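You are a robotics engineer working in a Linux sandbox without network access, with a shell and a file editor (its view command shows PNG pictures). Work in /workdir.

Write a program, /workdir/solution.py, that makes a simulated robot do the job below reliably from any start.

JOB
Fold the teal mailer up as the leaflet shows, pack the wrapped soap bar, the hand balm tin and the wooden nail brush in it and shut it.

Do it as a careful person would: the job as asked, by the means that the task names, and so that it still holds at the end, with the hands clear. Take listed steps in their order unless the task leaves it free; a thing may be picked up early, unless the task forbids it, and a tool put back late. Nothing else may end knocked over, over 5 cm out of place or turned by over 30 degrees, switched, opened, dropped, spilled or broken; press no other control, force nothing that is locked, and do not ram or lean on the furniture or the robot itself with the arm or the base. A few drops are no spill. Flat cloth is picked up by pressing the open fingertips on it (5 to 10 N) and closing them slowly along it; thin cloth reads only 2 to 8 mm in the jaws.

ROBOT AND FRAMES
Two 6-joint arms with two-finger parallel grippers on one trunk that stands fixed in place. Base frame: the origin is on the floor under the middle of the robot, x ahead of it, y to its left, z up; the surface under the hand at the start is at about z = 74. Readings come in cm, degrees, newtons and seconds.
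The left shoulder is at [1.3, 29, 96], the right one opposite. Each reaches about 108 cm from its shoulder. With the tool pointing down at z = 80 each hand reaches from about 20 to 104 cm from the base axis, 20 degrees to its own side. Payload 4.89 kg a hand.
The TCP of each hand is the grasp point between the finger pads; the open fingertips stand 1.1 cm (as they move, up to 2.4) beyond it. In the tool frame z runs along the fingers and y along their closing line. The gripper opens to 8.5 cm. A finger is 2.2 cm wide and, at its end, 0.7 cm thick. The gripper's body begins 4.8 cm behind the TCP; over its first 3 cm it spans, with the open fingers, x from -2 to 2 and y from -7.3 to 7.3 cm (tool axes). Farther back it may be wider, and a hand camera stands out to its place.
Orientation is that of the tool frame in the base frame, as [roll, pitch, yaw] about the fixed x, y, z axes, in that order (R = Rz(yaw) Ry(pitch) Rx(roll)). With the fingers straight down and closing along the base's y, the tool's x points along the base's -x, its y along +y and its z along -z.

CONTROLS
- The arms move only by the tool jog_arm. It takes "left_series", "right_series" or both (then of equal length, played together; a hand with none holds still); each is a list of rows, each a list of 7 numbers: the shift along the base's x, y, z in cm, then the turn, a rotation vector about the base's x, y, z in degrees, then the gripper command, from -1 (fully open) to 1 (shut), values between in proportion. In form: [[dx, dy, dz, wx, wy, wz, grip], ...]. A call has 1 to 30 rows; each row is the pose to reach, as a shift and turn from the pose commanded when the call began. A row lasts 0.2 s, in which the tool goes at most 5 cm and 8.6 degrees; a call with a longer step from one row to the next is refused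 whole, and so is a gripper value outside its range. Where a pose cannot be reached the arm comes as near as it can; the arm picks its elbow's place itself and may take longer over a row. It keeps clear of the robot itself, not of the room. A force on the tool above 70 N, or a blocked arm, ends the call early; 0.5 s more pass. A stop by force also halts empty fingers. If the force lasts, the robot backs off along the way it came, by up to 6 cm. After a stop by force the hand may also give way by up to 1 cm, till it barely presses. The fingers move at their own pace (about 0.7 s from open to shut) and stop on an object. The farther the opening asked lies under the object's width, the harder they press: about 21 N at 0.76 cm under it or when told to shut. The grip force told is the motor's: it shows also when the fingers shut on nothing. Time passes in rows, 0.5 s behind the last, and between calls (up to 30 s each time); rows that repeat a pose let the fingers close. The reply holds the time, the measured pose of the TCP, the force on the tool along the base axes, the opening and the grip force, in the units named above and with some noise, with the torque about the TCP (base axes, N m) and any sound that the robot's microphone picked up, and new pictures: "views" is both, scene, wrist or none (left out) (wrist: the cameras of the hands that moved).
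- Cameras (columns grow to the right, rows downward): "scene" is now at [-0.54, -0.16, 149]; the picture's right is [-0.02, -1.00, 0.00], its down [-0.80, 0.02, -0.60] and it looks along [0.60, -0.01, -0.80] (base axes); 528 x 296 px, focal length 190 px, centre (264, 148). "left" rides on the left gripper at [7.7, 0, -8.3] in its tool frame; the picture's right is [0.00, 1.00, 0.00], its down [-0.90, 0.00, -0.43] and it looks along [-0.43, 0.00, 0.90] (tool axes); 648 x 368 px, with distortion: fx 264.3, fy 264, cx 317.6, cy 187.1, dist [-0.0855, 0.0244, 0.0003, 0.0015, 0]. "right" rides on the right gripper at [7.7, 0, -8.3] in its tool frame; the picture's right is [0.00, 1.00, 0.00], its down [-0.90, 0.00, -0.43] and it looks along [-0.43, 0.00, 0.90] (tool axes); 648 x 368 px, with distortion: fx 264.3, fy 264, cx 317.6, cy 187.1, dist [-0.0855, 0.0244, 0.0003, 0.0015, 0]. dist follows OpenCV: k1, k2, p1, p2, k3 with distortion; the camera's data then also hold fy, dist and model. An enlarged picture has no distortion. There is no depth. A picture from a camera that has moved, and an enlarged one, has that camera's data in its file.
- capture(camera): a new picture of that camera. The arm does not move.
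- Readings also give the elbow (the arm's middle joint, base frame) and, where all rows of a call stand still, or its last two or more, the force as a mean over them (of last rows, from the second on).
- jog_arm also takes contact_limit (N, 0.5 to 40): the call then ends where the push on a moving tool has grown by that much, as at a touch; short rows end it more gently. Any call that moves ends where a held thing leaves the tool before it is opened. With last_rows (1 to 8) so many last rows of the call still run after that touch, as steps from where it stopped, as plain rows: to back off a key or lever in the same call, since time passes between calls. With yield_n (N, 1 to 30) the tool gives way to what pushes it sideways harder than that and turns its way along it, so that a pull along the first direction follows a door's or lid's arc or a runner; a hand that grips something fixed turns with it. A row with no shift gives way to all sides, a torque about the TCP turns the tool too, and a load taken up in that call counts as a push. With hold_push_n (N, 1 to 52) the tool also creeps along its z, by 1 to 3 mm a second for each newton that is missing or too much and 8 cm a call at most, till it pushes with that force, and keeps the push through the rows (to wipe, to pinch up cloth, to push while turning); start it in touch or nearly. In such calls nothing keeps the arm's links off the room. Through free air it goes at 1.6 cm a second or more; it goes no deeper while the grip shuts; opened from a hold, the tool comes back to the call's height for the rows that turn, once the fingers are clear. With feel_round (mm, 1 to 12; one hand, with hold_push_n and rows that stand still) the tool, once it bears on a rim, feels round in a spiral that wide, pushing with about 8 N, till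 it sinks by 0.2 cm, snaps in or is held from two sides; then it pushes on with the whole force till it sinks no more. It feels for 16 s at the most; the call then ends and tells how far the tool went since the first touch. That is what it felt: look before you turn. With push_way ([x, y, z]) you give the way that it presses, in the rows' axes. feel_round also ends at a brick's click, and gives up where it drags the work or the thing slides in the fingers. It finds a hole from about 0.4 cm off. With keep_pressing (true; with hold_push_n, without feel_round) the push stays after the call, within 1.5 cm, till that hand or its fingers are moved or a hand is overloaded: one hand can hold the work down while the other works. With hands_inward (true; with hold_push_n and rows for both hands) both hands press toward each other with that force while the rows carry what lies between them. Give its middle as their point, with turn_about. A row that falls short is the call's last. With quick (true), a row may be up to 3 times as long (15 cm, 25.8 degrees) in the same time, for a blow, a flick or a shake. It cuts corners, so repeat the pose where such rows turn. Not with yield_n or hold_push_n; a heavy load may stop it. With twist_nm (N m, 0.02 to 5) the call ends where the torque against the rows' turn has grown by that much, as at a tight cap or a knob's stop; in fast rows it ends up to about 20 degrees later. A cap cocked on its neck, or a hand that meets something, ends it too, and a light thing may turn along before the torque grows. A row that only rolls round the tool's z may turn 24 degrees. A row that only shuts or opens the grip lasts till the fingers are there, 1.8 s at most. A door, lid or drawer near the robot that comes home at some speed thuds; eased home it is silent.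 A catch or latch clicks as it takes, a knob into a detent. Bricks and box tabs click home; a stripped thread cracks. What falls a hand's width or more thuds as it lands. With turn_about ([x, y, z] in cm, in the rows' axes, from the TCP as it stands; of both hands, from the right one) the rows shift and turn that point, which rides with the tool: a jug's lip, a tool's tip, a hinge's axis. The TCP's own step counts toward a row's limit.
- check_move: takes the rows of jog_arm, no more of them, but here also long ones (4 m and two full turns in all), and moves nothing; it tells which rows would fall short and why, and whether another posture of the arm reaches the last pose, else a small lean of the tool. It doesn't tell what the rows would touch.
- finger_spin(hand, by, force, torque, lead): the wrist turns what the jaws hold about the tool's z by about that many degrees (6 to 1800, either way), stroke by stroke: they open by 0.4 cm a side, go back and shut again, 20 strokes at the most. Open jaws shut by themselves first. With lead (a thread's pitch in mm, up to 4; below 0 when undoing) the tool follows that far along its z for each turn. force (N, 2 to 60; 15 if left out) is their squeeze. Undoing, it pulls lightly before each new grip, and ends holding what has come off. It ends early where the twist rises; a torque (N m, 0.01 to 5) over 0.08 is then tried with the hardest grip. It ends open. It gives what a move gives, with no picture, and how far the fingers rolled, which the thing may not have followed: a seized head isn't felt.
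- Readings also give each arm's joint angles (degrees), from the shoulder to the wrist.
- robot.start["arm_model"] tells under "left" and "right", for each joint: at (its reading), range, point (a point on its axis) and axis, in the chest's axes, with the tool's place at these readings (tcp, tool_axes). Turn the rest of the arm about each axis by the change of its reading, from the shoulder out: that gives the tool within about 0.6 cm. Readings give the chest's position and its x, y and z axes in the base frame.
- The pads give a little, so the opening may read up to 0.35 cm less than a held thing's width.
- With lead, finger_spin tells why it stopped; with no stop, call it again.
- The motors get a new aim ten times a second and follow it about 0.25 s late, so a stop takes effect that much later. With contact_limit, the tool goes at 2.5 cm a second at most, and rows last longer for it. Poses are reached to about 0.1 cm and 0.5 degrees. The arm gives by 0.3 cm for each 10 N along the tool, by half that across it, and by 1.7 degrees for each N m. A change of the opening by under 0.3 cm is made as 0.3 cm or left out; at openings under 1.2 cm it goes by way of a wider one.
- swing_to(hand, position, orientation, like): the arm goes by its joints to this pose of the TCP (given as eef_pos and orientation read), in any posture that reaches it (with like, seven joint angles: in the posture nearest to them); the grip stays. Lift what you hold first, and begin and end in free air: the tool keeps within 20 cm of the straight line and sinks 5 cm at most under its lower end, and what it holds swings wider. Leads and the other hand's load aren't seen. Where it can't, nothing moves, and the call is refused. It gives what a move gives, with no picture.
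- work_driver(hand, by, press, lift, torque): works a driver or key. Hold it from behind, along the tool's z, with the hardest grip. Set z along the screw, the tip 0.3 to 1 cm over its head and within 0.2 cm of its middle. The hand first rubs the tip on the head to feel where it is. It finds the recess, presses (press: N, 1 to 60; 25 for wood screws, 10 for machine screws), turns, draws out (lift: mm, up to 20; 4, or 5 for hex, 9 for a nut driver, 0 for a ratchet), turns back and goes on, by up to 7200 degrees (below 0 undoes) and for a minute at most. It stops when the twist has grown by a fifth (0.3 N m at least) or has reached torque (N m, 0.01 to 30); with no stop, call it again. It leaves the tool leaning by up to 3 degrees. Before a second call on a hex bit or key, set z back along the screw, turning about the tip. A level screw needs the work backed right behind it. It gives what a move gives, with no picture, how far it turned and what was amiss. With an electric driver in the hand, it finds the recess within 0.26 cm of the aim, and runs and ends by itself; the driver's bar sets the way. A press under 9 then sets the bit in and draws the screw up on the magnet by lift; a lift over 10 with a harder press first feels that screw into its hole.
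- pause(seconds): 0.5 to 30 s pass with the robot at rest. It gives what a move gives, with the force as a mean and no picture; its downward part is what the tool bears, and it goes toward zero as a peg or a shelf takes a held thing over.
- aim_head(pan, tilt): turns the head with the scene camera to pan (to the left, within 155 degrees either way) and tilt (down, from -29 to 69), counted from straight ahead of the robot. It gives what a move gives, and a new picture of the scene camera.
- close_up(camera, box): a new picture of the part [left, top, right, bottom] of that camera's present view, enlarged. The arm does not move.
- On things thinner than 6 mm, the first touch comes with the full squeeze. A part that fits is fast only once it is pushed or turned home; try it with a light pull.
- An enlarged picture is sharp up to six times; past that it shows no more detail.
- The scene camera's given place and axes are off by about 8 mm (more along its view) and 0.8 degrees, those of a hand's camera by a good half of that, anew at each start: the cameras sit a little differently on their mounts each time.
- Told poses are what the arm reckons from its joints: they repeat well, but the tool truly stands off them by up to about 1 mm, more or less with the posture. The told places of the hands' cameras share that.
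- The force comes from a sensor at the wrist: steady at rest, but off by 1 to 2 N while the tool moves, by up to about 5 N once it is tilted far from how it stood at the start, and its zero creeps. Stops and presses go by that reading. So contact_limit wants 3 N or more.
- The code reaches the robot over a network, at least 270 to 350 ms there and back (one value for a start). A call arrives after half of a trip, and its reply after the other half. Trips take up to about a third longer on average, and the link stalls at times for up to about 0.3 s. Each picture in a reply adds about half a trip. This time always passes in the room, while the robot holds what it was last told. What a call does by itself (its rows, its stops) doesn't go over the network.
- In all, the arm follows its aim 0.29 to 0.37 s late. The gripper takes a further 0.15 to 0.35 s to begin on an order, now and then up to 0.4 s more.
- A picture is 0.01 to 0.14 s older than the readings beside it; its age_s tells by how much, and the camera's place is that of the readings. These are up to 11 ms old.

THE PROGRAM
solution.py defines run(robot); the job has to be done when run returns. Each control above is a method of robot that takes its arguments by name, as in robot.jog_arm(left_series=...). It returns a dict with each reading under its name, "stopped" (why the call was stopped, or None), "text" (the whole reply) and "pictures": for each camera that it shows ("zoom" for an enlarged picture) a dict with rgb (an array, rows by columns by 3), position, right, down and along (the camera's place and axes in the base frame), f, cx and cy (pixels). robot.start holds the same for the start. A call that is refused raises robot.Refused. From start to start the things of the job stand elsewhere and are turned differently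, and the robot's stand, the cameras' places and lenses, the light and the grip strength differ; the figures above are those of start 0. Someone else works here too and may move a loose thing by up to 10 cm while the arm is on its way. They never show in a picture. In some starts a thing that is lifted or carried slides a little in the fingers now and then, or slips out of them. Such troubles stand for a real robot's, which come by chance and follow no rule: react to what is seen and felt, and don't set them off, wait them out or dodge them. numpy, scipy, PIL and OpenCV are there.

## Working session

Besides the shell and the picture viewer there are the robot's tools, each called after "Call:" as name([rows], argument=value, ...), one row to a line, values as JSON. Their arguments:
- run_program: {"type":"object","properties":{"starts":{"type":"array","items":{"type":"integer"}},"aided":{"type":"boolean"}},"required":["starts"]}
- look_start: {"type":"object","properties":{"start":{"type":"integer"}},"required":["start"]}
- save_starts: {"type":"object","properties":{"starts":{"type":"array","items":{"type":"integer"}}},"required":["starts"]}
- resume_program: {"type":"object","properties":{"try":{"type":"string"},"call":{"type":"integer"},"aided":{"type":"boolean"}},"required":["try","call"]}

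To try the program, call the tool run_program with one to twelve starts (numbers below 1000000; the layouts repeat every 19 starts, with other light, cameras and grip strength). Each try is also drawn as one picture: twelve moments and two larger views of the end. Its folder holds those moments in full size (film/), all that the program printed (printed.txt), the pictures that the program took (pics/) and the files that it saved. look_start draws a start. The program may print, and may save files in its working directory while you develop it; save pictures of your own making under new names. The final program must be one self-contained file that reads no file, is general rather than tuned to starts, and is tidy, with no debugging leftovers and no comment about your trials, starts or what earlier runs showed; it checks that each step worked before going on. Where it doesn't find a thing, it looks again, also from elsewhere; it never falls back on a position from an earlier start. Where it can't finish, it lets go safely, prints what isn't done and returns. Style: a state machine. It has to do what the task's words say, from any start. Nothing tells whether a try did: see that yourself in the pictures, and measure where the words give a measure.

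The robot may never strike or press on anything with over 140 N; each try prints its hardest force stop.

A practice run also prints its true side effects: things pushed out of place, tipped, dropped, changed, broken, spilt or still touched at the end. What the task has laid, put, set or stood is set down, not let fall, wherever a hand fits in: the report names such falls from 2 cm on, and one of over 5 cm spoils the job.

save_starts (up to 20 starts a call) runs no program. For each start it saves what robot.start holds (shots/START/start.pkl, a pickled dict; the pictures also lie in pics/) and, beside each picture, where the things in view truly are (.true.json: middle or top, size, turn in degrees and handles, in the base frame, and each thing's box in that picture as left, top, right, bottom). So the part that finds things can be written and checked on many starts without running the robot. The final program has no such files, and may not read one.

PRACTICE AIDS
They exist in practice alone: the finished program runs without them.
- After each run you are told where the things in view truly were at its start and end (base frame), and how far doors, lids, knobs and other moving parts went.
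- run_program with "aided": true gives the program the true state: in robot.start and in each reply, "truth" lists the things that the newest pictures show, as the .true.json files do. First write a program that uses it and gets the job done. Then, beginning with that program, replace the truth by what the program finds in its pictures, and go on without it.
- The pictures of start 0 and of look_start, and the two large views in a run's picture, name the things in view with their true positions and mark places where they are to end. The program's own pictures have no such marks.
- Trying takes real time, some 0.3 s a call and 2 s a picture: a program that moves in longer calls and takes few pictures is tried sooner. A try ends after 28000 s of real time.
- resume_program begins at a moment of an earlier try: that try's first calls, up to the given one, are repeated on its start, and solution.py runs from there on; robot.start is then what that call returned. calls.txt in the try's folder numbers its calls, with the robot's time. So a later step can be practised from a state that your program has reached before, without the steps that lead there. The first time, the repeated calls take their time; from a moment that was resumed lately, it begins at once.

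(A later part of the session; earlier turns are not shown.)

```bash
cd /workdir && cat src/45_arrange.py src/50_fold.py
```

```text
# ---------------------------------------------------------------- making room

HUB = vec(2, 0, CARD)


def shortfall(table, mailer):
    """By how much the blank misses a place where both hands can fold it: well on the table, clear of all that is fixed."""
    x, y = mailer.place[:2]
    misses = (max(table.front + 17, 51.5) - x, x - max(table.front + 17, 62), -2.5 - y, y - min(16, table.left - 54),
              2.5 - table.room(mailer.to_base(BLANK)).min())
    return sum(max(0, miss) for miss in misses)


def way_between(start, goal, detour, count):
    """Places on a way on which the blank turns about its middle and that bulges out by a detour."""
    share = np.linspace(0, 1, count)[:, None]
    first, last = start.to_base(MIDDLE), goal.to_base(MIDDLE)
    middles = first + share * (last - first) + np.sin(np.pi * share) * detour
    headings = start.place[3] + share[:, 0] * wrap(goal.place[3] - start.place[3])
    return [Mailer(np.r_[middle - MIDDLE[0] * bearing(heading), heading], FLAT) for middle, heading in zip(middles, headings)]


def sweep_of(way):
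    return np.array([mailer.to_base(BLANK[::2]) for mailer in way])


def hinders(item, spot, sweep, near=4.0):
    """Whether a thing lies in the blank's way, or too near its last place for the fingers."""
    gaps = gap(item, spot, sweep)
    return gaps[-1].min() < near or gaps[1:].min(initial=9) < min(1.5, gaps[0].min() - 0.2)


def plan_way(table, mailer, spots):
    """The way to a work place that clears everything fixed and needs the fewest things put aside."""
    near = max(table.front + 17, 51.5)
    goals = [Mailer(vec(x, y, mailer.place[2], 0), FLAT) for x in (near, near + 1, near + 4) for y in np.arange(-2, 17, 1.5)]
    least = min(shortfall(table, goal) for goal in goals)
    if least > 5:
        raise Setback("there is no room to fold the mailer")
    if abs(wrap(mailer.place[3])) < 5.5 and shortfall(table, mailer) < least + 1.3:
        return [mailer]
    count = 8 + int(abs(wrap(mailer.place[3])) / 6)
    best = np.inf, None
    for goal in (goal for goal in goals if shortfall(table, goal) < least + 0.3):
        for detour in (vec(x, y, 0) for x in (0, -4, 4, -8) for y in (0, 4, -4, 8, 14)):
            cost = 0.5 * np.linalg.norm(detour) + 0.3 * abs(goal.place[1] - 2.5) + 0.3 * (goal.place[0] - near)
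            if cost >= best[0]:
                continue
            way = way_between(mailer, goal, detour, count)
            sweep = sweep_of(way)
            room = table.room(sweep).min(1)
            cost += 20 * max(0, min(2.0, room[0]) - room.min()) + 8 * sum(hinders(*thing, sweep) for thing in spots.items())
            cost += 20 * max(0, table.front + 9 - min(step.to_base(HUB)[0] for step in way))
            if cost < best[0]:
                best = cost, (goal, detour)
    return way_between(mailer, *best[1], 2 * count)


def free_spot(table, item, spots, sweep):
    """The nearest spot for a thing that is out of the blank's way and well on the table."""
    places = table.grid[::3, ::3].reshape(-1, 3)
    x, y, _ = places.T
    places = places[(x > max(table.front + 7, 38)) & (x < 84) & (y > -52) & (y < table.left - 12) & (table.room(places) > 9)]
    for point in sorted(places, key=lambda point: np.linalg.norm(point - spots[item].point)):
        spot = Spot(point, spots[item].heading)
        apart = all(gap(other, where, point) > 9 for other, where in spots.items() if other is not item)
        if apart and gap(item, spot, sweep[-1]).min() > 7 and gap(item, spot, sweep).min() > 3.5:
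            if cv2.pointPolygonTest(cv2.convexHull(sweep[-1, :, :2].astype(np.float32)), tuple(point[:2]), False) < 0:
                return spot
    raise Setback(f"there is no room to put the {item.name} aside")


def feel_table(hands, mailer):
    """The height of the table, felt through the blank's base."""
    hands.use_frame(mailer.place[:3], 0)
    hands.settle({LEFT: [Pose(14 * EZ, UPRIGHT, 0.0), Pose(3 * EZ, UPRIGHT, 0.0, 2.0)]})
    unloaded = hands.force(LEFT)[2]
    if not hands.feel(LEFT, -7 * EZ):
        raise Setback("the table was not felt")
    height = hands.in_room(LEFT).tip[2] - CARD + (hands.force(LEFT)[2] - unloaded) / 28
    hands.lift(LEFT, 6)
    return height


def drag(hands, way):
    """Presses on the blank with both hands and slides it along a way, as far as one stroke turns it."""
    turned = np.abs([wrap(mailer.place[3] - way[0].place[3]) for mailer in way])
    way = way[:np.sum(turned <= turned[-1] / np.ceil(turned[-1] / 66 + 1e-6) + 1e-6)]
    across = bearing(90 - way[len(way) // 2].place[3])
    tips = {side: np.array([mailer.to_base(HUB + side * 11.5 * across) for mailer in way]) for side in HAND}
    longest = max(np.linalg.norm(np.diff(points, axis=0), axis=1).max() for points in tips.values())
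    parts = np.linspace(0, 1, int(longest / 1.2) + 2)[1:]
    hands.use_frame(np.zeros(3), 0)
    paths = {side: [Pose(a + part * (b - a), UPRIGHT, 0.0) for a, b in zip(points, points[1:]) for part in parts]
             for side, points in tips.items()}
    first = {side: Pose(points[0], UPRIGHT, 0.0) for side, points in tips.items()}
    hands.settle({side: [moved(pose, 12 * EZ), moved(pose, 3 * EZ, 3.0), moved(pose, 0.4 * EZ, 1.0)] for side, pose in first.items()})
    hands.move({side: [moved(hands.pose(side), wait=5), *(moved(pose, 0.4 * EZ) for pose in paths[side])] for side in HAND},
               hold_push_n=14, keep_pressing=True)
    for side in HAND:
        hands.resync(side)
    hands.settle({side: [moved(hands.pose(side), 2 * EZ, 1.0), moved(hands.pose(side), 10 * EZ)] for side in HAND})


# ---------------------------------------------------------------- folding

OVERFOLD = 138.0
DWELL = 3.0


def leaning(side, degrees):
    """A hand that leans out to its own side, its camera uppermost, its fingers spread along X."""
    return lean(side * EY, degrees) @ aim(-EZ, -side * EY)


def standby(side):
    return Pose(vec(-6, side * 27, 20), UPRIGHT, 0.0)


def lookout(side):
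    """From here a hand's camera sees the whole mailer."""
    return Pose(vec(0, side * 19, 33), lean(side * EY, 6) @ aim(-EZ, side * EY), 0.0)


def on_card(side, x, y, outward, backward=0.0):
    """The pose in which shut fingers stand on flat card."""
    return touching(vec(x, y, CARD), -EZ, lean(EX, backward) @ leaning(side, outward), 0.0)


def on_base(side, y=2.8):
    """Where a hand holds the base down between the walls, its camera out of the other hand's way."""
    return touching(vec(-0.3, side * y, CARD), -EZ, lean(side * EY, 15) @ aim(-EZ, side * EY), 0.0)


def on_rim(side, x):
    """Where a hand holds the finished tray down by the outer top edge of a side wall, clear of the lid."""
    return Pose(vec(x, side * 11.45, 6.55), lean(side * EY, 30) @ aim(-EZ, side * EY), 0.0)


def pushing(panel, x, y, angles, R, width, pace=2.0):
    """The pose that pushes on a point of a panel's outer face."""
    return touching(*outside_of(panel, x, y, angles), R, width, pace)


class Grab:
    """Where and how a hand meets the edge of a flap that lies on the table or barely above it.

    edge: the point for the first fingertip; along: the way from it to the second one;
    rise: how far the first one lifts the edge; drift: how the edge shifts while it is raised.
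    """

    def __init__(self, edge, inward, along, upright, width, rise, drift, tilt, newtons):
        self.raised = edge[2] > 2.3
        self.edge, self.inward, self.along, self.upright = edge * (1, 1, 0), inward, along, upright
        self.width, self.rise, self.drift, self.tilt, self.newtons = width, rise, drift, tilt, newtons
        self.tilted = lean(-inward, tilt) @ upright
        span = width + PAD_Y
        face, towards = np.sign(upright[:, 0] @ inward), np.sign(upright[:, 1] @ along)
        self.yaw = np.degrees(0.4 / span) * np.sign(np.cross(EZ, along) @ inward)
        self.roll = np.degrees(np.arcsin((rise - 0.1) / span))
        self.first = vec(face * PAD_X, -towards * span / 2, 0)
        self.second = vec(face * PAD_X, towards * span / 2, 0.1 - rise)
        self.hover = self.pose(self.edge - 1.1 * inward + 0.7 * EZ, self.first, -1)

    def pose(self, point, on_finger, yaw, roll=0.0, tilt=0.0, pace=0.6):
        """The pose with a point of a finger at a place; yaw, roll and tilt are shares of the full angles."""
        R = (lean(-self.inward, tilt * self.tilt) @ rot(np.cross(EZ, self.along), roll * self.roll)
             @ rot(EZ, yaw * self.yaw) @ self.upright)
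        return Pose(point - R @ on_finger, R, self.width, pace)


class Folder:
    """The two-handed moves that fold the mailer.  All poses are in the box frame.

    Each move is given the hinge angles as last seen; it starts and ends with both hands at standby.
    """

    def __init__(self, hands):
        self.hands = hands
        self.holder = None

    def withdraw(self, paths):
        """Takes both hands to standby, by way of any given poses."""
        self.hands.move({side: [*paths.get(side, ()), standby(side)] for side in HAND})

    def hold_down(self, side, spot, newtons, other=()):
        """Presses on a spot, while the other hand goes through some poses, and checks that it bears on the card."""
        hands = self.hands
        paths = {side: [moved(spot, -11 * spot.R[:, 2]), moved(spot, -2 * spot.R[:, 2], 3.0), moved(spot, 0.3 * EZ, 1.0, 1)],
                 -side: other}
        hands.move({hand: path for hand, path in paths.items() if path})
        self.holder = side
        hands.press(side, newtons, rows=7)
        height = hands.measured(side).tip[2] - spot.tip[2]
        if not -1.2 < height < 0.6 or hands.force(side)[2] < 0.5 * newtons:
            raise Setback(f"the holding hand presses with {hands.force(side)[2]:.0f} N at {height:.1f} cm")

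    def let_go(self, side):
        """Ends a press.  Returns the pose from which the hand can go anywhere."""
        self.hands.lift(side)
        self.holder = None
        pose = self.hands.pose(side)
        return moved(pose, -9 * pose.R[:, 2])

    def overfold(self, side, arc):
        self.hands.move({side: arc})
        self.hands.call("pause", seconds=DWELL)

    def crease(self, side, arc, wall):
        """Pushes the front or back wall so far over that it springs back no farther than upright."""
        self.hands.move({side: arc})
        self.hands.press(side, 20, outside_of(wall, 0, 0, {wall: 145})[1], 18)

    def get_under(self, side, grab, holding, newtons, beneath):
        """Holds the mailer down with the other hand and gets the fingertips under a flap.

        Under a raised flap they go straight to the pose beneath it.  Else the first fingertip is set against
        the cut edge and lifts it a little by friction as the hand rolls; the second one, still on the table,
        then takes the edge on its face.
        """
        hands = self.hands

        def now():
            pose = hands.measured(side)
            return pose.tip + pose.R @ grab.first

        first = moved(beneath, -8 * grab.inward, 2.0) if grab.raised else grab.hover
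        self.hold_down(-side, holding, newtons, [moved(first, 11 * EZ), moved(first, 2.5 * EZ, 3.0), moved(first, 0, 1.0, 1)])
        if grab.raised:
            hands.move({side: [beneath]})
            return
        if not hands.feel(side, -1.6 * EZ) or now()[2] > 0.9:
            raise Setback("the table was not felt beside the flap")
        hands.move({side: [grab.pose(grab.edge - 0.35 * grab.inward + (now()[2] + 0.04) * EZ, grab.first, -1, pace=0.3)]})
        hands.press(side, grab.newtons, grab.inward, 8)
        start = now()
        if abs((start - grab.edge) @ grab.inward) > 1.2:
            raise Setback("the flap's edge was not felt")
        start += 0.12 * grab.inward
        roll = [grab.pose(start + k * grab.rise * EZ, grab.first, -1, k, pace=0.5) for k in (0, 0.33, 0.66, 1)]
        level = grab.pose(start + grab.rise * EZ, grab.first, 0, 1)
        taken = level.tip + level.R @ grab.second + 0.05 * grab.inward
        tilting = [grab.pose(taken + k * 1.7 * EZ + k * (0.4 + 0.6 * k) * grab.drift * grab.inward, grab.second, 1, 1, k)
                   for k in (0, 0.5, 1)]
        last = grab.pose(taken + 1.9 * EZ + (grab.drift + 0.9) * grab.inward, grab.second, 0, 0, 1)
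        hands.move({side: roll + [level] + tilting + [last]})

    def front_wall(self, angles):
        grab = Grab(outside_of("front", -FRONT_X, -3.6, angles)[0], EX, EY, UPRIGHT, 6.6, 1.1, 0.6, 38, 10)

        def on_wall(angle):
            shut = np.interp(angle, (45, 110), (0, 1))
            return pushing("front", -11.7, 2.4 * shut, {"front": angle}, grab.tilted, grab.width * (1 - shut))

        first = max(angles["front"] - 14, 20) if grab.raised else 45
        self.get_under(LEFT, grab, on_card(RIGHT, 3.0, -1, 20, 14), 36, on_wall(first))
        self.crease(LEFT, [on_wall(a) for a in np.linspace(first, OVERFOLD - 3, 8)], "front")
        back = [on_wall(a)._replace(width=0.0) for a in (128, 112, 96, 80, 64)]
        self.hands.move({LEFT: back + [moved(back[-1], vec(-3, 0, 8))]})
        self.withdraw({RIGHT: [self.let_go(RIGHT)]})

    def raise_lid(self, angles):
        """Reaches under the left wing up to its crease and lifts the lid and the back wall off the table."""
        grab = Grab(outside_of(("wing", LEFT), 22.8, WING_END, angles)[0], -EY, -EX, leaning(LEFT, 0), 2.6, 1.1, 0.7, 48, 7)

        def on_crease(angle):
            R = rot(grab.tilted[:, 0], -0.55 * angle) @ grab.tilted
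            turn = rot(-EY, angle)
            point = BASE_X * EX + turn @ vec(21.0 - BASE_X, LID_Y + 1.3, 1.1)
            return Pose(point - PAD_X * turn @ R[:, 0], turn @ R, 1.0, 1.2)

        first = max(angles["back"] - 10, 3) if grab.raised else 5
        rise = [on_crease(a) for a in (first, *np.linspace(first + 7, 80, 7))]
        self.get_under(LEFT, grab, on_card(RIGHT, -0.4, -3, 35), 46, rise[0])
        self.hands.move({LEFT: rise})
        away = moved(on_crease(22), 9 * EY)
        self.hands.move({LEFT: [on_crease(a) for a in (68, 56, 44, 32, 22)] + [away]})
        self.withdraw({LEFT: [moved(away, vec(-4, 4, 10))], RIGHT: [self.let_go(RIGHT)]})

    def back_wall(self, angles):
        """Swings the raised lid over the base, then creases the back wall by pressing on the wall itself."""
        def behind(angle):
            x = np.interp(angle, (42, 90, 105, 115, 125), (21, 19, 17.5, 15, 12.1))
            R = lean(EX, np.interp(angle, (35, 70), (3, 15))) @ leaning(LEFT, np.interp(angle, (75, 90), (45, 35)))
            return pushing("lid" if x > LID_X else "back", x, np.interp(angle, (22, 105), (9, 7)),
                           {**angles, "back": angle}, R, 0.0, 3.0 if angle < 110 else 1.5)

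        first = max(angles["back"] - 22, 10)
        outside = moved(behind(first), 11 * EY)
        self.hold_down(RIGHT, on_card(RIGHT, 0, -20.5, 40), 30, [moved(outside, vec(-6, 4, 8)), outside])
        arc = [behind(a) for a in (first, *np.linspace(first + 10, 105, 5), 115, 125, OVERFOLD - 3)]
        self.crease(LEFT, arc, "back")
        away = moved(behind(62), vec(0, 12, 1))
        self.hands.move({LEFT: [behind(a) for a in (125, 115, 105, 90, 75, 62)] + [away]})
        self.withdraw({LEFT: [moved(away, vec(-7, 4, 3))], RIGHT: [self.let_go(RIGHT)]})

    def ears(self, side, angles):
        hands = self.hands
        arcs = [[pushing(ear, x, side * 15.0, {**angles, ear: a}, lean(-EX, tilt) @ lean(side * EY, 45) @ UPRIGHT, 0.0)
                 for a in (min(angles[ear], 0) - 20, *np.linspace(10, OVERFOLD - 3, 7))]
                for ear, x, tilt in ((("front ear", side), -10.0, 11), (("back ear", side), 10.0, 20)) if angles[ear] < 60]
        outside = [moved(arc[0], vec(0, side * 6, 2)) for arc in arcs]
        self.hold_down(-side, on_base(-side, 4.0), 24, [moved(outside[0], 9 * EZ), outside[0]])
        for arc, out in zip(arcs, outside):
            self.overfold(side, [out] + arc)
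            hands.move({side: [arc[-2], arc[-3], arc[-4], moved(arc[-4], side * 7 * EY)]})
        self.withdraw({side: [moved(hands.pose(side), vec(-3, side * 2, 8))], -side: [self.let_go(-side)]})

    def side_wall(self, side, angles):
        """Raises an outer side wall, with the panels beyond it, so that it stays half up."""
        outer, top, inner = ((name, side) for name in ("outer", "top", "inner"))
        grab = Grab(outside_of(inner, -3.6, side * 24.4, angles)[0], -side * EY, EX, leaning(side, 0), 6.6, 1.2, 0.45, 48, 7)

        def beneath(angle):
            point, _ = outside_of(inner, -1.5, side * 22.6, {outer: angle})
            return Pose(point - PAD_X * grab.tilted[:, 0], grab.tilted, 2.0, 1.2)

        first = np.clip(angles[outer] - 8, 9.5, 30) if grab.raised else 16
        self.get_under(side, grab, on_base(-side), 34, beneath(first))
        upper = [pushing(inner, -1.5, side * 22.6, {outer: a}, grab.tilted, 2.0) for a in (55, 70, 85)]
        last = pushing(inner, -1.5, side * 19.5, {outer: 94, top: 10, inner: 6}, grab.tilted, 2.0)
        self.overfold(side, [beneath(a) for a in np.linspace(first, 42, 4)] + upper + [last])
        self.hands.move({side: upper[::-1] + [beneath(42), moved(beneath(42), vec(0, side * 6, 1))]})
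        self.withdraw({side: [moved(beneath(42), vec(0, side * 8, 8))], -side: [self.let_go(-side)]})

    def roll_side(self, side, angles):
        """Rolls the inner wall over the ears and pinches it against the outer wall, its tabs at their slots."""
        hands = self.hands
        hinges = [(name, side) for name in ("outer", "top", "inner")]

        def rolling(state, down, tilt, width=None, pace=0.5, wait=0):
            """One fingertip so far down the inner wall; with no width, the other one on the outer wall."""
            R = lean(side * EY, tilt) @ lean(-EX, 10) @ UPRIGHT
            across = R[:, 1] * np.sign(R[1, 1]) * side
            point, _ = outside_of(hinges[2], -0.5, side * (INNER_Y + down), dict(zip(hinges, state)))
            if width is None:
                width = (BASE_Y + 0.15 - abs(point[1])) / abs(across[1])
            return Pose(point + across * width / 2, R, width, pace, wait)

        start = moved(rolling((33, 0, 0), 2.0, 48, 4.5), vec(0, side * 1.0, 0), 2.0)
        self.hold_down(-side, on_base(-side), 24, [moved(start, vec(0, side * 7, 8)), moved(start, vec(0, side * 7, 0.5))])
        over = [rolling(state, 2.0, 48, 4.5, 1.5) for state in
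                ((50, 0, 0), (65, 0, 0), (80, 0, 0), (90, 5, 5), (90, 20, 20), (90, 30, 38))]
        inward = [rolling((90, top, inner), 5.6, tilt, pace=1.0) for top, inner, tilt in
                  ((72, 24, 26), (76, 35, 15), (80, 47, 5), (84, 58, 0), (86, 68, 0))]
        hands.move({side: [start, *over, rolling((90, 33, 52), 1.8, 48)]})
        hands.move({side: [rolling((90, 70, 24), 2.0, 44), *inward]})
        clear = self.let_go(-side)
        pinch = rolling((90, 72, 106), 5.25, 0, 1.15, 0.25, 1)
        hands.move({side: [rolling((90, 80, 88), 5.45, 0), pinch, moved(pinch, wait=5, width=0.3), moved(pinch, wait=4)]})
        hands.move({side: [moved(pinch, -0.8 * EZ, 0.2, 3)]})
        hands.move({side: [moved(pinch, 0.0, 0.3, 3, width=6.0), moved(pinch, 9 * EZ, 2.0, width=6.0)]})
        self.withdraw({side: [moved(pinch, 14 * EZ, width=6.0)], -side: [clear]})

    def press_home(self, side, angles):
        """Presses on a rolled side wall to drive its tabs into their slots."""
        strip = Pose(vec(0, side * 10.5, 7.05), lean(-EX, 10) @ UPRIGHT, 0.0)
        self.hands.move({side: [moved(strip, 7 * EZ), moved(strip, 0.6 * EZ, 1.5)]})
        self.hands.press(side, 34, rows=12)
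        self.withdraw({side: [self.let_go(side)]})

    def wing(self, side, angles):
        """Turns a wing of the lid in with the front finger and creases it sharply against the lid with both."""
        hands = self.hands
        wing = "wing", side

        def turning(angle, width, pace=1.5):
            R = rot(EZ, -side * 12) @ leaning(side, 52)
            point, _ = outside_of(wing, 19.6, side * (LID_Y + 4.3), {**angles, wing: angle})
            return Pose(point + R[:, 1] * np.sign(R[0, 1]) * width / 2 - 0.8 * R[:, 0], R, width, pace)

        arc = [turning(a, 5.6) for a in (-25, *np.linspace(10, 125, 7))]
        outside = moved(arc[0], vec(0, side * 7, 2))
        spot = touching(vec(-2, -side * 3.0, CARD), -EZ, lean(-side * EY, 10) @ UPRIGHT, 0.0)
        self.hold_down(-side, spot, 24, [moved(outside, vec(-8, side * 3, 4)), outside])
        near = turning(138, 3.3, 0.5)
        self.overfold(side, arc + [near, moved(near, vec(0.3, 0, 0), width=0.55, wait=4)])
        hands.move({side: [moved(near, wait=3), *arc[:-5:-1], moved(arc[-4], side * 7 * EY)]})
        self.withdraw({-side: [self.let_go(-side)]})

    def kink_tuck(self, side, angles):
        """Takes the upright tuck flap loosely between the fingers and turns it forward about its crease."""
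        hands = self.hands

        def fork(angle, width, out=0.0, pace=1.5, wait=0):
            R, t = fold_frames({**angles, "tuck": angle})["tuck"]
            fingers = rot(EZ, side * 15) @ -EX
            tool = aim(fingers, -side * EY)
            return Pose(R @ (vec(TUCK_X + 1.8, side * 3.0, CARD / 2) - out * fingers) + t, R @ tool, width, pace, wait)

        above = fork(0, 6.0, 7.0, 4.0)
        self.hold_down(-side, on_rim(-side, -2.5), 30, [moved(above, vec(-8, side * 5, 0)), above])
        hands.move({side: [fork(0, 6.0), fork(0, 0.6, wait=4)]})
        self.overfold(side, [fork(a, 0.6) for a in np.linspace(12, 70, 6)])
        hands.move({side: [fork(52, 0.6), fork(38, 0.6), fork(38, 3.0, wait=3), fork(38, 3.0, 8.0, 2.5)]})
        self.withdraw({side: [moved(hands.pose(side), vec(-5, side * 10, 0))], -side: [self.let_go(-side)]})

    def fold_tuck(self, side, angles):
        """Leads the edge of the kinked tuck flap down round its crease, so that the lid stays upright."""
        hands = self.hands

        def on_edge(angle):
            R = lean(-EX, np.interp(angle, (60, OVERFOLD), (12, 42))) @ UPRIGHT
            return Pose(outside_of("tuck", TUCK_END, side * 3.0, {**angles, "tuck": angle})[0] + 0.1 * R[:, 0], R, 0.0, 1.0)

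        above = moved(on_edge(angles["tuck"]), 1.5 * EZ, 2.0)
        self.hold_down(-side, on_rim(-side, -2.5), 30, [moved(above, vec(-6, side * 6, 3)), above])
        self.overfold(side, [on_edge(a) for a in np.linspace(angles["tuck"], OVERFOLD - 8, 10)])
        back = [on_edge(a) for a in (115, 100, 85, 70)]
        hands.move({side: back + [moved(back[-1], vec(-3, 0, 3))]})
        self.withdraw({side: [moved(hands.pose(side), vec(-3, side * 10, 0))], -side: [self.let_go(-side)]})

    def shut_lid(self, side, angles):
        """Holds the corner between lid and tuck flap with two fingertips and swings the flap in behind the front wall."""
        hands = self.hands

        def astride(lid, tuck, slack=0.0, pace=1.0):
            state = {**angles, "lid": max(lid, angles["lid"]), "tuck": tuck}
            front, _ = outside_of("tuck", TUCK_X + 3.2, side * 2.0, state)
            behind, into = outside_of("lid", TUCK_X, side * 2.0, state)
            R = lean(-EX, max(0, angles["back"] + state["lid"] + tuck / 2 - 180)) @ leaning(side, 0)
            across = R[:, 1] * np.sign(R[0, 1])
            width = (behind - front) @ into / (across @ into) + slack
            return Pose(front + across * width / 2, R, width, pace)

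        def on_lid(lid, tilt, width):
            point, _ = outside_of("lid", TUCK_X - 3.2, side * 2.0, {**angles, "lid": lid})
            R = lean(-EX, tilt) @ leaning(side, 0)
            return Pose(point - R[:, 1] * np.sign(R[0, 1]) * width / 2, R, width, 0.5)

        start = astride(-90, angles["tuck"] - 8, 1.5)
        above = moved(start, 4 * EZ)
        self.hold_down(-side, on_rim(-side, -3.5), 30, [moved(above, vec(-4, side * 8, 1)), above])
        hands.move({side: [start, astride(-90, 95, 1.5), astride(10, 104, 1.0)]})
        closing = [astride(20, 110, 0.5), astride(32, 114, 0.1), astride(42, 116), astride(52, 117), astride(60, 117),
                   astride(67, 115, pace=0.5), astride(74, 108, pace=0.5),
                   on_lid(76, 26, 4.8), on_lid(81, 12, 5.4), on_lid(86, 0, 5.4)]
        if hands.move({side: closing}, contact_limit=18):
            raise Setback("the lid met an obstacle")
        hands.move({side: [on_lid(179 - angles["back"], 0, 5.4)]})
        hands.press(side, 10, rows=12)
        self.withdraw({side: [self.let_go(side)], -side: [self.let_go(-side)]})

    def back_off(self):
        """Frees both hands from wherever they are, the holding one last."""
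        hands = self.hands
        for side in sorted(HAND, key=lambda side: side == self.holder):
            hands.resync(side)
            pose = hands.pose(side)
            if pose.tip[2] < 24:
                width = min(OPEN, pose.width + 4) if pose.width > 0.25 else 0.0
                hands.settle({side: [moved(pose, -0.6 * pose.R[:, 2], wait=3, width=width),
                                     moved(pose, -9 * pose.R[:, 2] + 2 * EZ, 1.2, width=width)]})
        self.holder = None
```

```bash
cd /workdir && cat src/60_pack.py src/70_job.py; cat dev/shim.py dev/mk.sh dev/v1.py dev/mont.py
```

```text
# ---------------------------------------------------------------- packing

GRIP_HEIGHT = 0.8
CARRY = lean(-EX, 24) @ UPRIGHT


class Packer:
    """Picks things up across their width, with the hand leaning towards its camera, and sets them down."""

    def __init__(self, hands, eyes):
        self.hands, self.eyes = hands, eyes
        self.held = None

    def in_frame(self, spot):
        hands = self.hands
        return Spot((spot.point - hands.origin) @ hands.axes * (1, 1, 0),
                    spot.heading - np.degrees(np.arctan2(hands.axes[1, 0], hands.axes[0, 0])))

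    def sight(self, side, item, spot):
        """Goes above a thing and measures where it lies.  Its heading is counted so that the camera keeps off the mailer."""
        hands = self.hands
        for _ in range(3):
            spot = Spot(spot.point, wrap(spot.heading + side * 25, 180) - side * 25)
            point, heading = self.in_frame(spot)
            hands.settle({side: [Pose(point + 15 * EZ, rot(EZ, heading) @ UPRIGHT, min(OPEN, item.width + 3.2))]})
            view = self.eyes.from_hand(side, spot.point)
            seen = find_item(view, item, level_grid(spot.point - vec(17, 17, 0), (34, 34), 0.125), True, 1.3)
            if seen is None:
                raise Setback(f"the {item.name} is not where it was seen")
            seen = Spot(seen.point, spot.heading + (0 if item is TIN else wrap(seen.heading - spot.heading, 180)))
            if np.linalg.norm(seen.point - spot.point) < 4 and abs(seen.heading - spot.heading) < 25:
                return seen
            spot = seen
        raise Setback(f"the {item.name} could not be measured")

    def pick(self, side, item, spot):
        """Takes a thing from the table.  Returns the pose in which it was gripped."""
        hands = self.hands
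        point, heading = self.in_frame(self.sight(side, item, spot))
        grip = Pose(point + GRIP_HEIGHT * EZ, rot(EZ, heading) @ CARRY, hands.width[side], 0.5)
        hands.move({side: [moved(grip, 6 * EZ), moved(grip, 2.6 * EZ, 2.0)]})
        if hands.move({side: [grip]}, contact_limit=5):
            raise Setback(f"a finger came down on something beside the {item.name}")
        grip = moved(grip, width=item.width - 1.0)
        hands.move({side: [moved(grip, wait=5)]})
        if not item.width - 0.7 < hands.opening(side) < item.width + 0.6:
            raise Setback(f"the fingers closed to {hands.opening(side):.1f} cm on the {item.name}")
        hands.carrying = True
        self.held = side, item, grip
        return grip

    def set_down(self, side, item, pose):
        """Lowers the held thing from just above a pose till it touches, and lets go of it."""
        hands = self.hands
        if hands.opening(side) < item.width - 0.8:
            raise Setback(f"the {item.name} has slipped out of the fingers")
        if not hands.move({side: [moved(pose, -0.5 * EZ, 0.25)]}, contact_limit=3):
            raise Setback(f"the {item.name} did not touch down")
        hands.carrying, self.held = False, None
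        hands.move({side: [moved(hands.pose(side), 0.1 * EZ, wait=4, width=item.width + 0.6)]})

    def put_back(self):
        """After a setback, returns a thing that is still in the fingers to where it was taken from."""
        hands = self.hands
        side, item, grip = self.held
        hands.carrying, self.held = False, None
        if hands.opening(side) > item.width - 0.8:
            hands.resync(side)
            up = moved(hands.pose(side), pace=1.5)
            up = up._replace(tip=vec(min(up.tip[0], -1.3), up.tip[1], 9.0) if abs(up.tip[1]) < 16 else up.tip + EZ)
            hands.move({side: [up, moved(up, vec(-5, 0, 0), 2.0), grip._replace(tip=vec(*grip.tip[:2], up.tip[2]), pace=2.5),
                               moved(grip, 1.5 * EZ, 1.0)]})
            self.set_down(side, item, grip)

    def put_aside(self, side, item, spot, target):
        hands = self.hands
        grip = self.pick(side, item, spot)
        there = grip._replace(tip=self.in_frame(target).point + GRIP_HEIGHT * EZ)
        hands.move({side: [moved(grip, 2.8 * EZ, 1.0), moved(there, 2.8 * EZ, 2.5), moved(there, 1.2 * EZ, 1.0)]})
        self.set_down(side, item, there)
        hands.move({side: [moved(hands.pose(side), 4 * EZ, 1.5), moved(hands.pose(side), 15 * EZ)]})

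    def put_in(self, side, item, spot, x, y):
        """Sets a thing down in the tray, where the hand has room, and pushes it sideways to its place."""
        hands = self.hands
        grip = self.pick(side, item, spot)
        inside = Pose(vec(x, np.clip(y, -2.8, 2.8), GRIP_HEIGHT), CARRY, grip.width)
        over = inside._replace(tip=vec(min(x, -1.3), inside.tip[1], 8.6))
        before = moved(over, vec(-5, 0, 0), 2.5)
        beside = moved(before, vec(0, np.sign(grip.tip[1]) * 20 - before.tip[1], 0), 2.5)
        hands.move({side: [moved(grip, 2.8 * EZ, 1.0), moved(grip, 2.8 * EZ, R=CARRY), moved(beside, -4.5 * EZ, 2.5),
                           moved(beside, 0, 2.0), before, moved(over, 0, 1.5)]})
        if hands.move({side: [moved(inside, 1.6 * EZ, 0.5)]}, contact_limit=6):
            raise Setback(f"the {item.name} met something on its way into the tray")
        self.set_down(side, item, inside)
        path = [moved(hands.pose(side), 2.8 * EZ, 1.0)]
        if y != inside.tip[1]:
            behind = np.sign(y) * (item.width / 2 + FINGER_Y)
            start = Pose(vec(x, inside.tip[1] - behind - np.sign(y) * 0.9, 1.2), CARRY, 0.0, 1.0)
            end = start._replace(tip=vec(x, y - behind, 1.2))
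            path += [moved(start, 2.6 * EZ, 1.5, 3), start, moved(end, 0, 0.7, 1), moved(end, vec(0, -np.sign(y), 2.6), 1.0)]
        last = path[-1]
        out = last._replace(tip=vec(over.tip[0], last.tip[1], over.tip[2]), pace=1.5)
        hands.move({side: path + [out, moved(out, vec(-6, 0, 1), 2.5)]})
        hands.move({side: [moved(out, vec(-9, side * 10, 8)), standby(side)]})


# ---------------------------------------------------------------- the job

TABLE_HEIGHT = 74.0


class Job:
    """The state machine.  Each state does one thing and returns the state that follows."""

    def __init__(self, robot):
        self.hands = Hands(robot)
        self.eyes = Eyes(self.hands)
        self.folder = Folder(self.hands)
        self.packer = Packer(self.hands, self.eyes)
        self.attempts = Counter()
        self.height = None
        self.table = None
        self.mailer = None
        self.calibrated_at = None
        self.arranged = False
        self.doubted = ()
        self.spots = {}
        self.clicks = Counter()
        self.pressed = set()
        self.placed = set()
        self.inside = {}
        self.packed = False

    def run(self):
        state = self.survey
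        while state:
            try:
                state = state()
            except Setback as setback:
                print(f"setback: {setback}")
                state = self.recover
            except GiveUp as reason:
                self.stop(reason)
                return

    def attempt(self, what, most):
        self.attempts[what] += 1
        if self.attempts[what] > most:
            raise GiveUp(f"{what} failed {most} times")

    # ------------------------------------------------------------ before folding

    def survey(self):
        """Finds the flat blank, the table's edges and the things to pack."""
        self.attempt("laying the blank ready", 16)
        height = self.height or TABLE_HEIGHT
        self.stand_aside()
        for pan in (0, 30, -30):
            self.eyes.turn_head(pan, 50)
            view = self.eyes.from_head(65 * bearing(pan) + height * EZ, 88)
            blank = find_blank(view, height)
            if blank:
                break
        else:
            raise Setback("the mailer is not in sight")
        self.mailer, _ = align([Silhouette(view)], blank)
        if self.height is None:
            return self.gauge
        if self.calibrated_at is None:
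            return self.calibrate
        self.table = Table(view, self.mailer)
        self.spots = self.loose_things([view], ITEMS)
        if len(self.spots) < len(ITEMS):
            self.spots = {**self.loose_things(self.hand_views(), ITEMS), **self.spots}
        self.table.clear_of(self.spots)
        return self.arrange

    def gauge(self):
        self.height = feel_table(self.hands, self.mailer)
        self.mailer = Mailer(vec(*self.mailer.place[:2], self.height, self.mailer.place[3]), FLAT)
        return self.calibrate

    def calibrate(self):
        """Looks at the flat blank from several sides to learn how each camera sits on its mount."""
        x, y, z = self.mailer.to_base(MIDDLE)
        self.hands.use_frame(vec(min(x - 7, 64), y, z), 0)
        self.hands.settle({side: [Pose(vec(2, side * 19, 33), UPRIGHT, 0.0)] for side in HAND})
        views = self.hand_views()
        self.hands.settle({side: [lookout(side)] for side in HAND})
        shapes = [Silhouette(view) for view in views + self.mailer_views()]
        errors = dict(self.eyes.errors)
        mailer, share = align(shapes, search_place(shapes, self.mailer, (4, 1.5, 0.5)), errors=errors)
        if share < 0.8:
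            self.arranged = False
            raise Setback("the views of the blank do not agree")
        self.mailer, self.eyes.errors, self.calibrated_at = mailer, errors, mailer.place
        return self.inspect if self.arranged else self.survey

    def arrange(self):
        """Slides the blank to where it can be folded, first putting aside what lies in its way."""
        way = plan_way(self.table, self.mailer, self.spots)
        if self.clear_away(sweep_of(way)):
            return self.survey
        if len(way) > 1:
            print("sliding the blank")
            drag(self.hands, way)
            return self.survey
        self.arranged = True
        return self.calibrate if np.abs(self.mailer.place - self.calibrated_at).max() > 3 else self.inspect

    def clear_away(self, sweep, near=4.0):
        """Puts aside one thing that hinders the blank.  Tells whether there was one."""
        for item, spot in self.spots.items():
            if hinders(item, spot, sweep, near):
                self.attempt(f"putting the {item.name} aside", 5)
                print(f"putting the {item.name} aside")
                target = free_spot(self.table, item, self.spots, sweep)
                self.packer.put_aside(self.hand_for(spot), item, spot, target)
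                self.spots[item] = target
                return True
        return False

    # ------------------------------------------------------------ looking

    def stand_aside(self, x=42.0):
        self.hands.use_frame((self.height or TABLE_HEIGHT) * EZ, 0)
        self.hands.settle({side: [Pose(vec(x, side * 34 + 3, 31), UPRIGHT, 0.0)] for side in HAND})

    def hand_for(self, spot):
        return LEFT if spot.point[1] > self.mailer.place[1] else RIGHT

    def hand_views(self):
        return [self.eyes.from_hand(side, self.mailer.place[:3]) for side in HAND]

    def mailer_views(self):
        return self.hand_views() + [self.eyes.from_head(self.mailer.to_base(vec(5, 0, 6)), 38)]

    def loose_things(self, views, items):
        """Where the views show these things on the table."""
        grid = level_grid(self.table.grid[0, 0], (100, 180), 0.25)
        on_table = self.table.holds(grid)
        if self.locked():
            on_table &= np.any(np.abs(self.mailer.to_box(grid)[..., :2]) > (BASE_X, BASE_Y), -1)
        found = ((item, find_item(view, item, grid, on_table, 2.2)) for view in views for item in items)
        return {item: spot for item, spot in found if spot}

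    def inspect(self):
        """Measures where the mailer stands and how far each hinge is folded, and picks what to do next."""
        self.enter_box_frame()
        shift = vec(*[(0, 0), (-5, 3), (3, -3)][self.attempts["making out the mailer"] % 3], 0)
        self.hands.settle({side: [moved(lookout(side), shift * (1, side, 0))] for side in HAND})
        views = self.mailer_views()
        seen = measure_mailer(views, self.mailer, self.doubted)
        if seen is None:
            self.attempt("making out the mailer", 8)
            return self.inspect
        self.mailer, self.doubted = seen, ()
        self.enter_box_frame()
        if not self.locked():
            self.spots.update(self.loose_things(views, ITEMS))
            if self.clear_away(sweep_of([self.mailer]), 2.0):
                return self.inspect
        if self.packed:
            return self.shut
        return self.fold if self.next_fold() else self.peek

    def enter_box_frame(self):
        self.hands.use_frame(self.mailer.place[:3], self.mailer.place[3])

    # ------------------------------------------------------------ folding

    def locked(self):
        """The sides whose tabs have clicked home and whose wall has stayed upright."""
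        return [side for side in HAND if self.clicks[side] >= 2 and self.mailer.angles["outer", side] > 82]

    def next_fold(self):
        """The first step of the leaflet that is still to do: its name, its move, its side and the angles it should leave."""
        angles, folder = self.mailer.angles, self.folder

        def lacks(hinge, name, good, least):
            return angles[hinge] < max(good - 2 * self.attempts[name], least)

        def ears_out(wall):
            return max(angles[wall + " ear", side] for side in HAND) < 40

        def with_ears(wall):
            return {wall: 87, **{(wall + " ear", side): -14 for side in HAND}}

        if ears_out("front") and lacks("front", "front wall", 86, 78):
            return "front wall", folder.front_wall, (), with_ears("front")
        if angles["back"] < 25:
            return "lid's raising", folder.raise_lid, (), {"back": 44, ("wing", LEFT): 22}
        if ears_out("back") and lacks("back", "back wall", 86, 78):
            return "back wall", folder.back_wall, (), with_ears("back")
        loose = [side for side in HAND if side not in self.locked()]
        for side in loose:
            ears = ("front ear", side), ("back ear", side)
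            if angles["outer", side] < 20 and min(angles[ear] for ear in ears) < 60:
                return f"{HAND[side]} ears", folder.ears, (side,), {ear: max(angles[ear], 76) for ear in ears}
        for side in loose:
            if angles["outer", side] < 38:
                return f"{HAND[side]} outer wall", folder.side_wall, (side,), {("outer", side): 51}
        for side in loose:
            rolled = {("outer", side): 90, ("front ear", side): 90, ("back ear", side): 90}
            if side not in self.pressed and angles["outer", side] > 80 and angles["top", side] + angles["inner", side] > 150:
                return f"{HAND[side]} tabs", folder.press_home, (side,), {**rolled, ("top", side): 93, ("inner", side): 86}
            return f"{HAND[side]} inner wall", folder.roll_side, (side,), {**rolled, ("top", side): 73, ("inner", side): 106}
        for side in HAND:
            if lacks(("wing", side), f"{HAND[side]} wing", 90, 85):
                return f"{HAND[side]} wing", folder.wing, (side,), {("wing", side): 98}
        if angles["tuck"] < 22:
            return "tuck flap's kink", folder.kink_tuck, (LEFT,), {"tuck": 36}
        if lacks("tuck", "tuck flap", 63, 52):
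            return "tuck flap", folder.fold_tuck, (LEFT,), {"tuck": 70}
        return None

    def fold(self):
        name, move, sides, expected = self.next_fold()
        self.attempt(name, 6)
        print(f"folding: {name}")
        angles, clicks = self.mailer.angles, self.hands.clicks
        self.folder.withdraw({})
        self.mailer, self.doubted = self.mailer.folded(expected), list(expected)
        self.pressed = set(sides) if move == self.folder.press_home else set()
        try:
            move(*sides, angles)
        finally:
            if move in (self.folder.roll_side, self.folder.press_home):
                self.clicks[sides[0]] += self.hands.clicks - clicks
        return self.inspect

    # ------------------------------------------------------------ packing and shutting

    def peek(self):
        """Looks into the tray to see what is in it."""
        self.hands.settle({LEFT: [Pose(vec(-3, 2, 29), UPRIGHT, 0.0)], RIGHT: [standby(RIGHT)]})
        view = self.eyes.from_hand(LEFT, self.mailer.place[:3])
        grid = level_grid(self.mailer.place[:3] + vec(-14, -14, CARD), (28, 28), 0.125)
        inside = np.all(np.abs(self.mailer.to_box(grid)[..., :2]) < (BASE_X, WALL_Y), -1)
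        self.inside = {item: spot for item in ITEMS if (spot := find_item(view, item, grid, inside, 1.8))}
        return self.pack

    def search(self, item):
        """Looks for a thing on the table, from several places if need be."""
        for x in (42, 62):
            self.stand_aside(x)
            head = self.eyes.from_head(vec(65, 0, self.height), 88)
            found = self.loose_things([head], [item]) or self.loose_things(self.hand_views(), [item])
            if found:
                return found[item]
        return None

    def pack(self):
        """Packs the next thing: the soap and the tin along the side walls, the brush between them."""
        for item, x, side in ((SOAP, 0.4, LEFT), (TIN, -1.9, RIGHT), (BRUSH, 0.4, 0)):
            if item in self.inside:
                continue
            spot = self.search(item)
            if spot is None and item in self.placed:
                continue
            self.attempt(f"packing the {item.name}", 6)
            if spot is None:
                raise Setback(f"the {item.name} is not in sight")
            print(f"packing the {item.name}")
            wing = self.mailer.angles["wing", side or LEFT]
            y = side * (min(8.5, 9.2 - 5.5 * np.sin(np.radians(wing - 90))) - item.width / 2)
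            self.enter_box_frame()
            self.packer.put_in(self.hand_for(spot), item, spot, x, y)
            self.placed.add(item)
            return self.inspect
        self.packed = True
        return self.inspect

    def shut(self):
        angles = self.mailer.angles
        if angles["back"] + angles["lid"] > 172:
            return self.finish
        self.attempt("shutting the lid", 5)
        print("shutting the lid")
        self.folder.withdraw({})
        self.mailer, self.doubted = self.mailer.folded({"lid": 90, "tuck": 90}), ["lid", "tuck"]
        self.folder.shut_lid(LEFT, angles)
        return self.inspect

    def finish(self):
        self.stand_aside()
        print("done: the mailer is folded, packed and shut")

    # ------------------------------------------------------------ when something goes wrong

    def let_go(self):
        if self.packer.held:
            self.packer.put_back()
        self.folder.back_off()

    def recover(self):
        self.attempt("getting over setbacks", 30)
        self.let_go()
        return self.inspect if self.arranged else self.survey

    def stop(self, reason):
        """Lets go of everything and tells what is not done."""
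        try:
            self.let_go()
            self.stand_aside()
        except Setback as setback:
            print(f"the hands could not be taken away: {setback}")
        undone = ["the lid is not shut"] + [f"the {item.name} is not packed" for item in ITEMS if item not in self.placed]
        if not self.packed and (not self.arranged or self.next_fold()):
            undone.append("the mailer is not folded")
        print(f"stopped, as {reason}: " + "; ".join(reversed(undone)))


def run(robot):
    Job(robot).run()

# ---------------------------------------------------------------- dev shim (truth)
np.set_printoptions(precision=2,suppress=True,linewidth=200)
def tname(n):
    if isinstance(n,tuple): return 'teal mailer '+HAND[n[1]]+' '+{'wing':'lid wing','outer':'outer wall','top':'wall top','inner':'inner wall'}.get(n[0],n[0])
    return 'teal mailer '+{'front':'front wall','back':'back wall','tuck':'tuck flap'}.get(n,n)
def short(n): return (n[0].replace('front ','f').replace('back ','b')+'LR'[n[1]<0]) if isinstance(n,tuple) else n
class Dev:
    def __init__(s,robot):
        s.n=0; s.T={}; s.robot=robot; s.Refused=robot.Refused; s.start=robot.start; s.take(robot.start); s.sc=robot.start.get('pictures',{}).get('scene')
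    def take(s,r):
        s.new={t['name']:t for t in r.get('truth') or []}; s.T.update(s.new); s.r=r
    def __getattr__(s,name):
        def f(**kw):
            s.n+=1; r=getattr(s.robot,name)(**kw); s.take(r)
            for l in r['text'].split('\n'):
                if any(k in l.lower() for k in('click','sound','heard','thud','short')): print('      #',s.n,l[:200])
            if r.get('stopped') and 'contact_limit' not in kw: print('      #',s.n,'STOP',r['stopped'][:60])
            return r
        return f
    def angles(s): return {n:s.new[tname(n)]['now'] for n in HINGES if tname(n) in s.new}
    def snap(s,H,tag='',at=(3,0,6),half=30,cams=()):
        if s.sc is None: s.sc=H.call('capture',camera='scene')['pictures']['scene']
        p=s.sc; o=H.origin if H.origin[2] else np.array([*s.T['teal mailer']['centre'][:2],74])
        d=o+H.axes@np.array(at,float)-p['position']; z=d@p['along']; u=p['cx']+p['f']*(d@p['right'])/z; v=p['cy']+p['f']*(d@p['down'])/z; k=half*p['f']/z
        H.call('close_up',camera='scene',box=[int(u-k),int(v-k*.56),int(u+k),int(v+k*.56)]); N=s.new
        for c in cams: H.call('capture',camera=c); N.update(s.new)
        s.new=N; s.say(H,tag)
    def say(s,H,tag=''):
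        m=s.new.get('teal mailer')
        print(f"[{s.n} t={H.reply.get('time',0):.0f}] {tag}",*['%s(%.1f %.1f %.1f) F(%.0f %.0f %.0f) w%.1f'%('LR'[k<0],*H.measured(k).tip,*H.force(k),H.opening(k)) for k in HAND if H.measured(k).tip[2]<19 or abs(H.measured(k).tip[1])<26],end='' if m else '\n')
        A=s.angles(); old=s.__dict__.setdefault('old',{}); ch={n:a for n,a in A.items() if abs(a-old.get(n,0))>1.2}; old.update(ch)
        if m: print('      ',' '.join(f'{short(n)}={a:.0f}' for n,a in ch.items()),m['centre'],m['yaw'],m['tilt'])
    def frame(s,H):
        m=s.T['teal mailer']; c=np.array(m['centre'][:2]); hd=m['yaw']+90
        a,b=s.T.get(tname(('outer',1))),s.T.get(tname(('outer',-1)))
        if a and b:
            d=np.array(a['pivot'])-b['pivot']; h2=np.degrees(np.arctan2(-d[0],d[1]))
            if abs(wrap(h2-hd))<1: hd=np.clip(hd+wrap(h2-hd),hd-.5,hd+.5)
        H.use_frame([*c,73.93],hd)
def peek(H,cam,at,half):
    p=H.call('capture',camera=cam)['pictures'][cam]
    d=H.origin+H.axes@np.array(at,float)-p['position']; z=d@p['along']; u=p['cx']+p['f']*(d@p['right'])/z; v=p['cy']+p['f']*(d@p['down'])/z; k=half*p['f']/z
    box=[int(u-k),int(v-k*.56),int(u+k),int(v+k*.56)]
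    return lambda: H.call('close_up',camera=cam,box=box)
def known(D,**kw):
    A={'front':89,'back':89,**kw}; A.update({n:D.T[tname(n)]['now'] for n in HINGES if tname(n) in D.T}); return A
import pickle
def lookpose(side): return Pose(vec(0,side*19,33),lean(side*EY,6)@aim(-EZ,side*EY),0.0)
def record(D,H,tag,paths=None):
    r=None
    H.move(paths or {s:[lookpose(s)._replace(wait=1)] for s in HAND})
    V={c:H.call('capture',camera=c)['pictures'][c] for c in('left','right')}
    D.snap(H,tag,at=(5,0,6),half=36); V['zoom']=D.r['pictures']['zoom']
    pickle.dump((V,dict(D.T)),open(f'obs_{D.n:03d}_{tag}.pkl','wb'))
#!/bin/bash
# usage: dev/mk.sh [experiment]  -> builds solution.py
cd /workdir
if [ -n "$1" ]; then cat src/*.py dev/shim.py dev/$1.py > solution.py; else cat src/*.py > solution.py; fi
python3 -c "import ast;ast.parse(open('solution.py').read())" && wc -l solution.py
from lay import *
import time
A=load('49'); globals().update({k:v for k,v in A.items() if not k.startswith('__')})
def tmailer(T):
    def tn(n):
        if isinstance(n,tuple): return 'teal mailer '+HAND[n[1]]+' '+{'wing':'lid wing','outer':'outer wall','top':'wall top','inner':'inner wall'}.get(n[0],n[0])
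        return 'teal mailer '+{'front':'front wall','back':'back wall','tuck':'tuck flap'}.get(n,n)
    m=T['teal mailer']; return Mailer(vec(*m['centre'][:2],73.95,wrap(m['yaw']+90)),{n:T[tn(n)]['now'] if tn(n) in T else 0 for n in HINGES})
CAMAX=np.c_[(0,1,0),unit((-.9,0,-.43)),unit((-.43,0,.9))]
def mkview(cam,p,err,around,width=0.0):
    v=View(cam,p,err,around)
    if cam!='scene':
        R=np.c_[p['right'],p['down'],p['along']]@CAMAX.T; tcp=p['position']-R@vec(7.7,0,-8.3); v.hide_hand(Pose(tcp+R[:,2]*reach(width),R,width))
    return v
def overlay(sh,m):
    im=np.clip(sh.view.colour*110,0,255).astype(np.uint8)[...,::-1].copy(); im[sh.view.hidden>0]//=2; im[...,2]=np.maximum(im[...,2],(sh.lines*500).clip(0,255).astype(np.uint8))
    F=m.frames(); B=sh.border(F); k=1.0
    for n,(R,t) in F.items():
        P=sh.view.pixels(B[n]@R.T+t)
        for (u,v),d in zip(P,sample(sh.distance,P)): cv2.circle(im,(int(u*8),int(v*8)),6,(0,255,255) if abs(d)<1 else (0,0,255) if d>0 else (255,100,0),-1,shift=3)
    return cv2.resize(im,(648,368))
if __name__=='__main__':
    fs=sorted(glob.glob('/workdir/runs/054_start12/obs_*.pkl')); O=[pickle.load(open(f,'rb')) for f in fs]
    tm=tmailer(O[0][1]); print(tm.place)
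    for use in([0],[0,1],[0,2],[0,1,2]):
        err={c:np.zeros(6) for c in('left','right','scene')}
        S=[Silhouette(mkview(c,O[i][0][c],err[c],tm.place[:3])) for i in use for c in('left','right')]+[Silhouette(mkview('scene',O[0][0]['zoom'],err['scene'],tm.place[:3]))]
        t=time.time(); m,q=align(S,Mailer(tm.place+[1,-1,0,2],FLAT),errors=err); print(use,m.place,q,time.time()-t,*err.values())
    S2=[Silhouette(mkview(c,O[3][0][k],err[c],tm.place[:3])) for c,k in(('left','left'),('right','right'),('scene','zoom'))]
    t=time.time(); hs=['front',('front ear',1),('front ear',-1)]
    m2=search_hinges(S2,m,hs*2); print(time.time()-t,[m2.angles[h] for h in hs]); m2,q=align(S2,m2,HINGES); print(time.time()-t,m2.place,q,np.array(list(m2.angles.values())),tmailer(O[3][1]).place)
    sheet([overlay(s,m) for s in (S[0],S[1],S[-1],S[2],S[3],S[4])]+[overlay(s,m2) for s in S2])
import sys,glob,os
from PIL import Image,ImageDraw
run=sorted(glob.glob('/workdir/runs/*'),key=os.path.getmtime)[-1] if sys.argv[1]=='last' else glob.glob('/workdir/runs/'+sys.argv[1]+'*')[0]
pat=sys.argv[2] if len(sys.argv)>2 else 'zoom'
fs=[f for f in sorted(glob.glob(run+'/pics/*.png')) if any(p in os.path.basename(f) for p in pat.split(','))]
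if len(sys.argv)>3: fs=eval('fs['+sys.argv[3]+']')
cols=int(sys.argv[4]) if len(sys.argv)>4 else 3
sc=float(sys.argv[5]) if len(sys.argv)>5 else 1
w,h=int(528*sc),int(296*sc)
M=Image.new('RGB',(w*cols,h*((len(fs)+cols-1)//cols)))
for i,f in enumerate(fs):
    im=Image.open(f).convert('RGB').resize((w,h),Image.LANCZOS).point(lambda v:255*(v/255)**0.7); ImageDraw.Draw(im).text((3,3),os.path.basename(f),fill='yellow'); M.paste(im,(i%cols*w,i//cols*h))
M.save('/workdir/dev/m.png'); print(run,len(fs))
```

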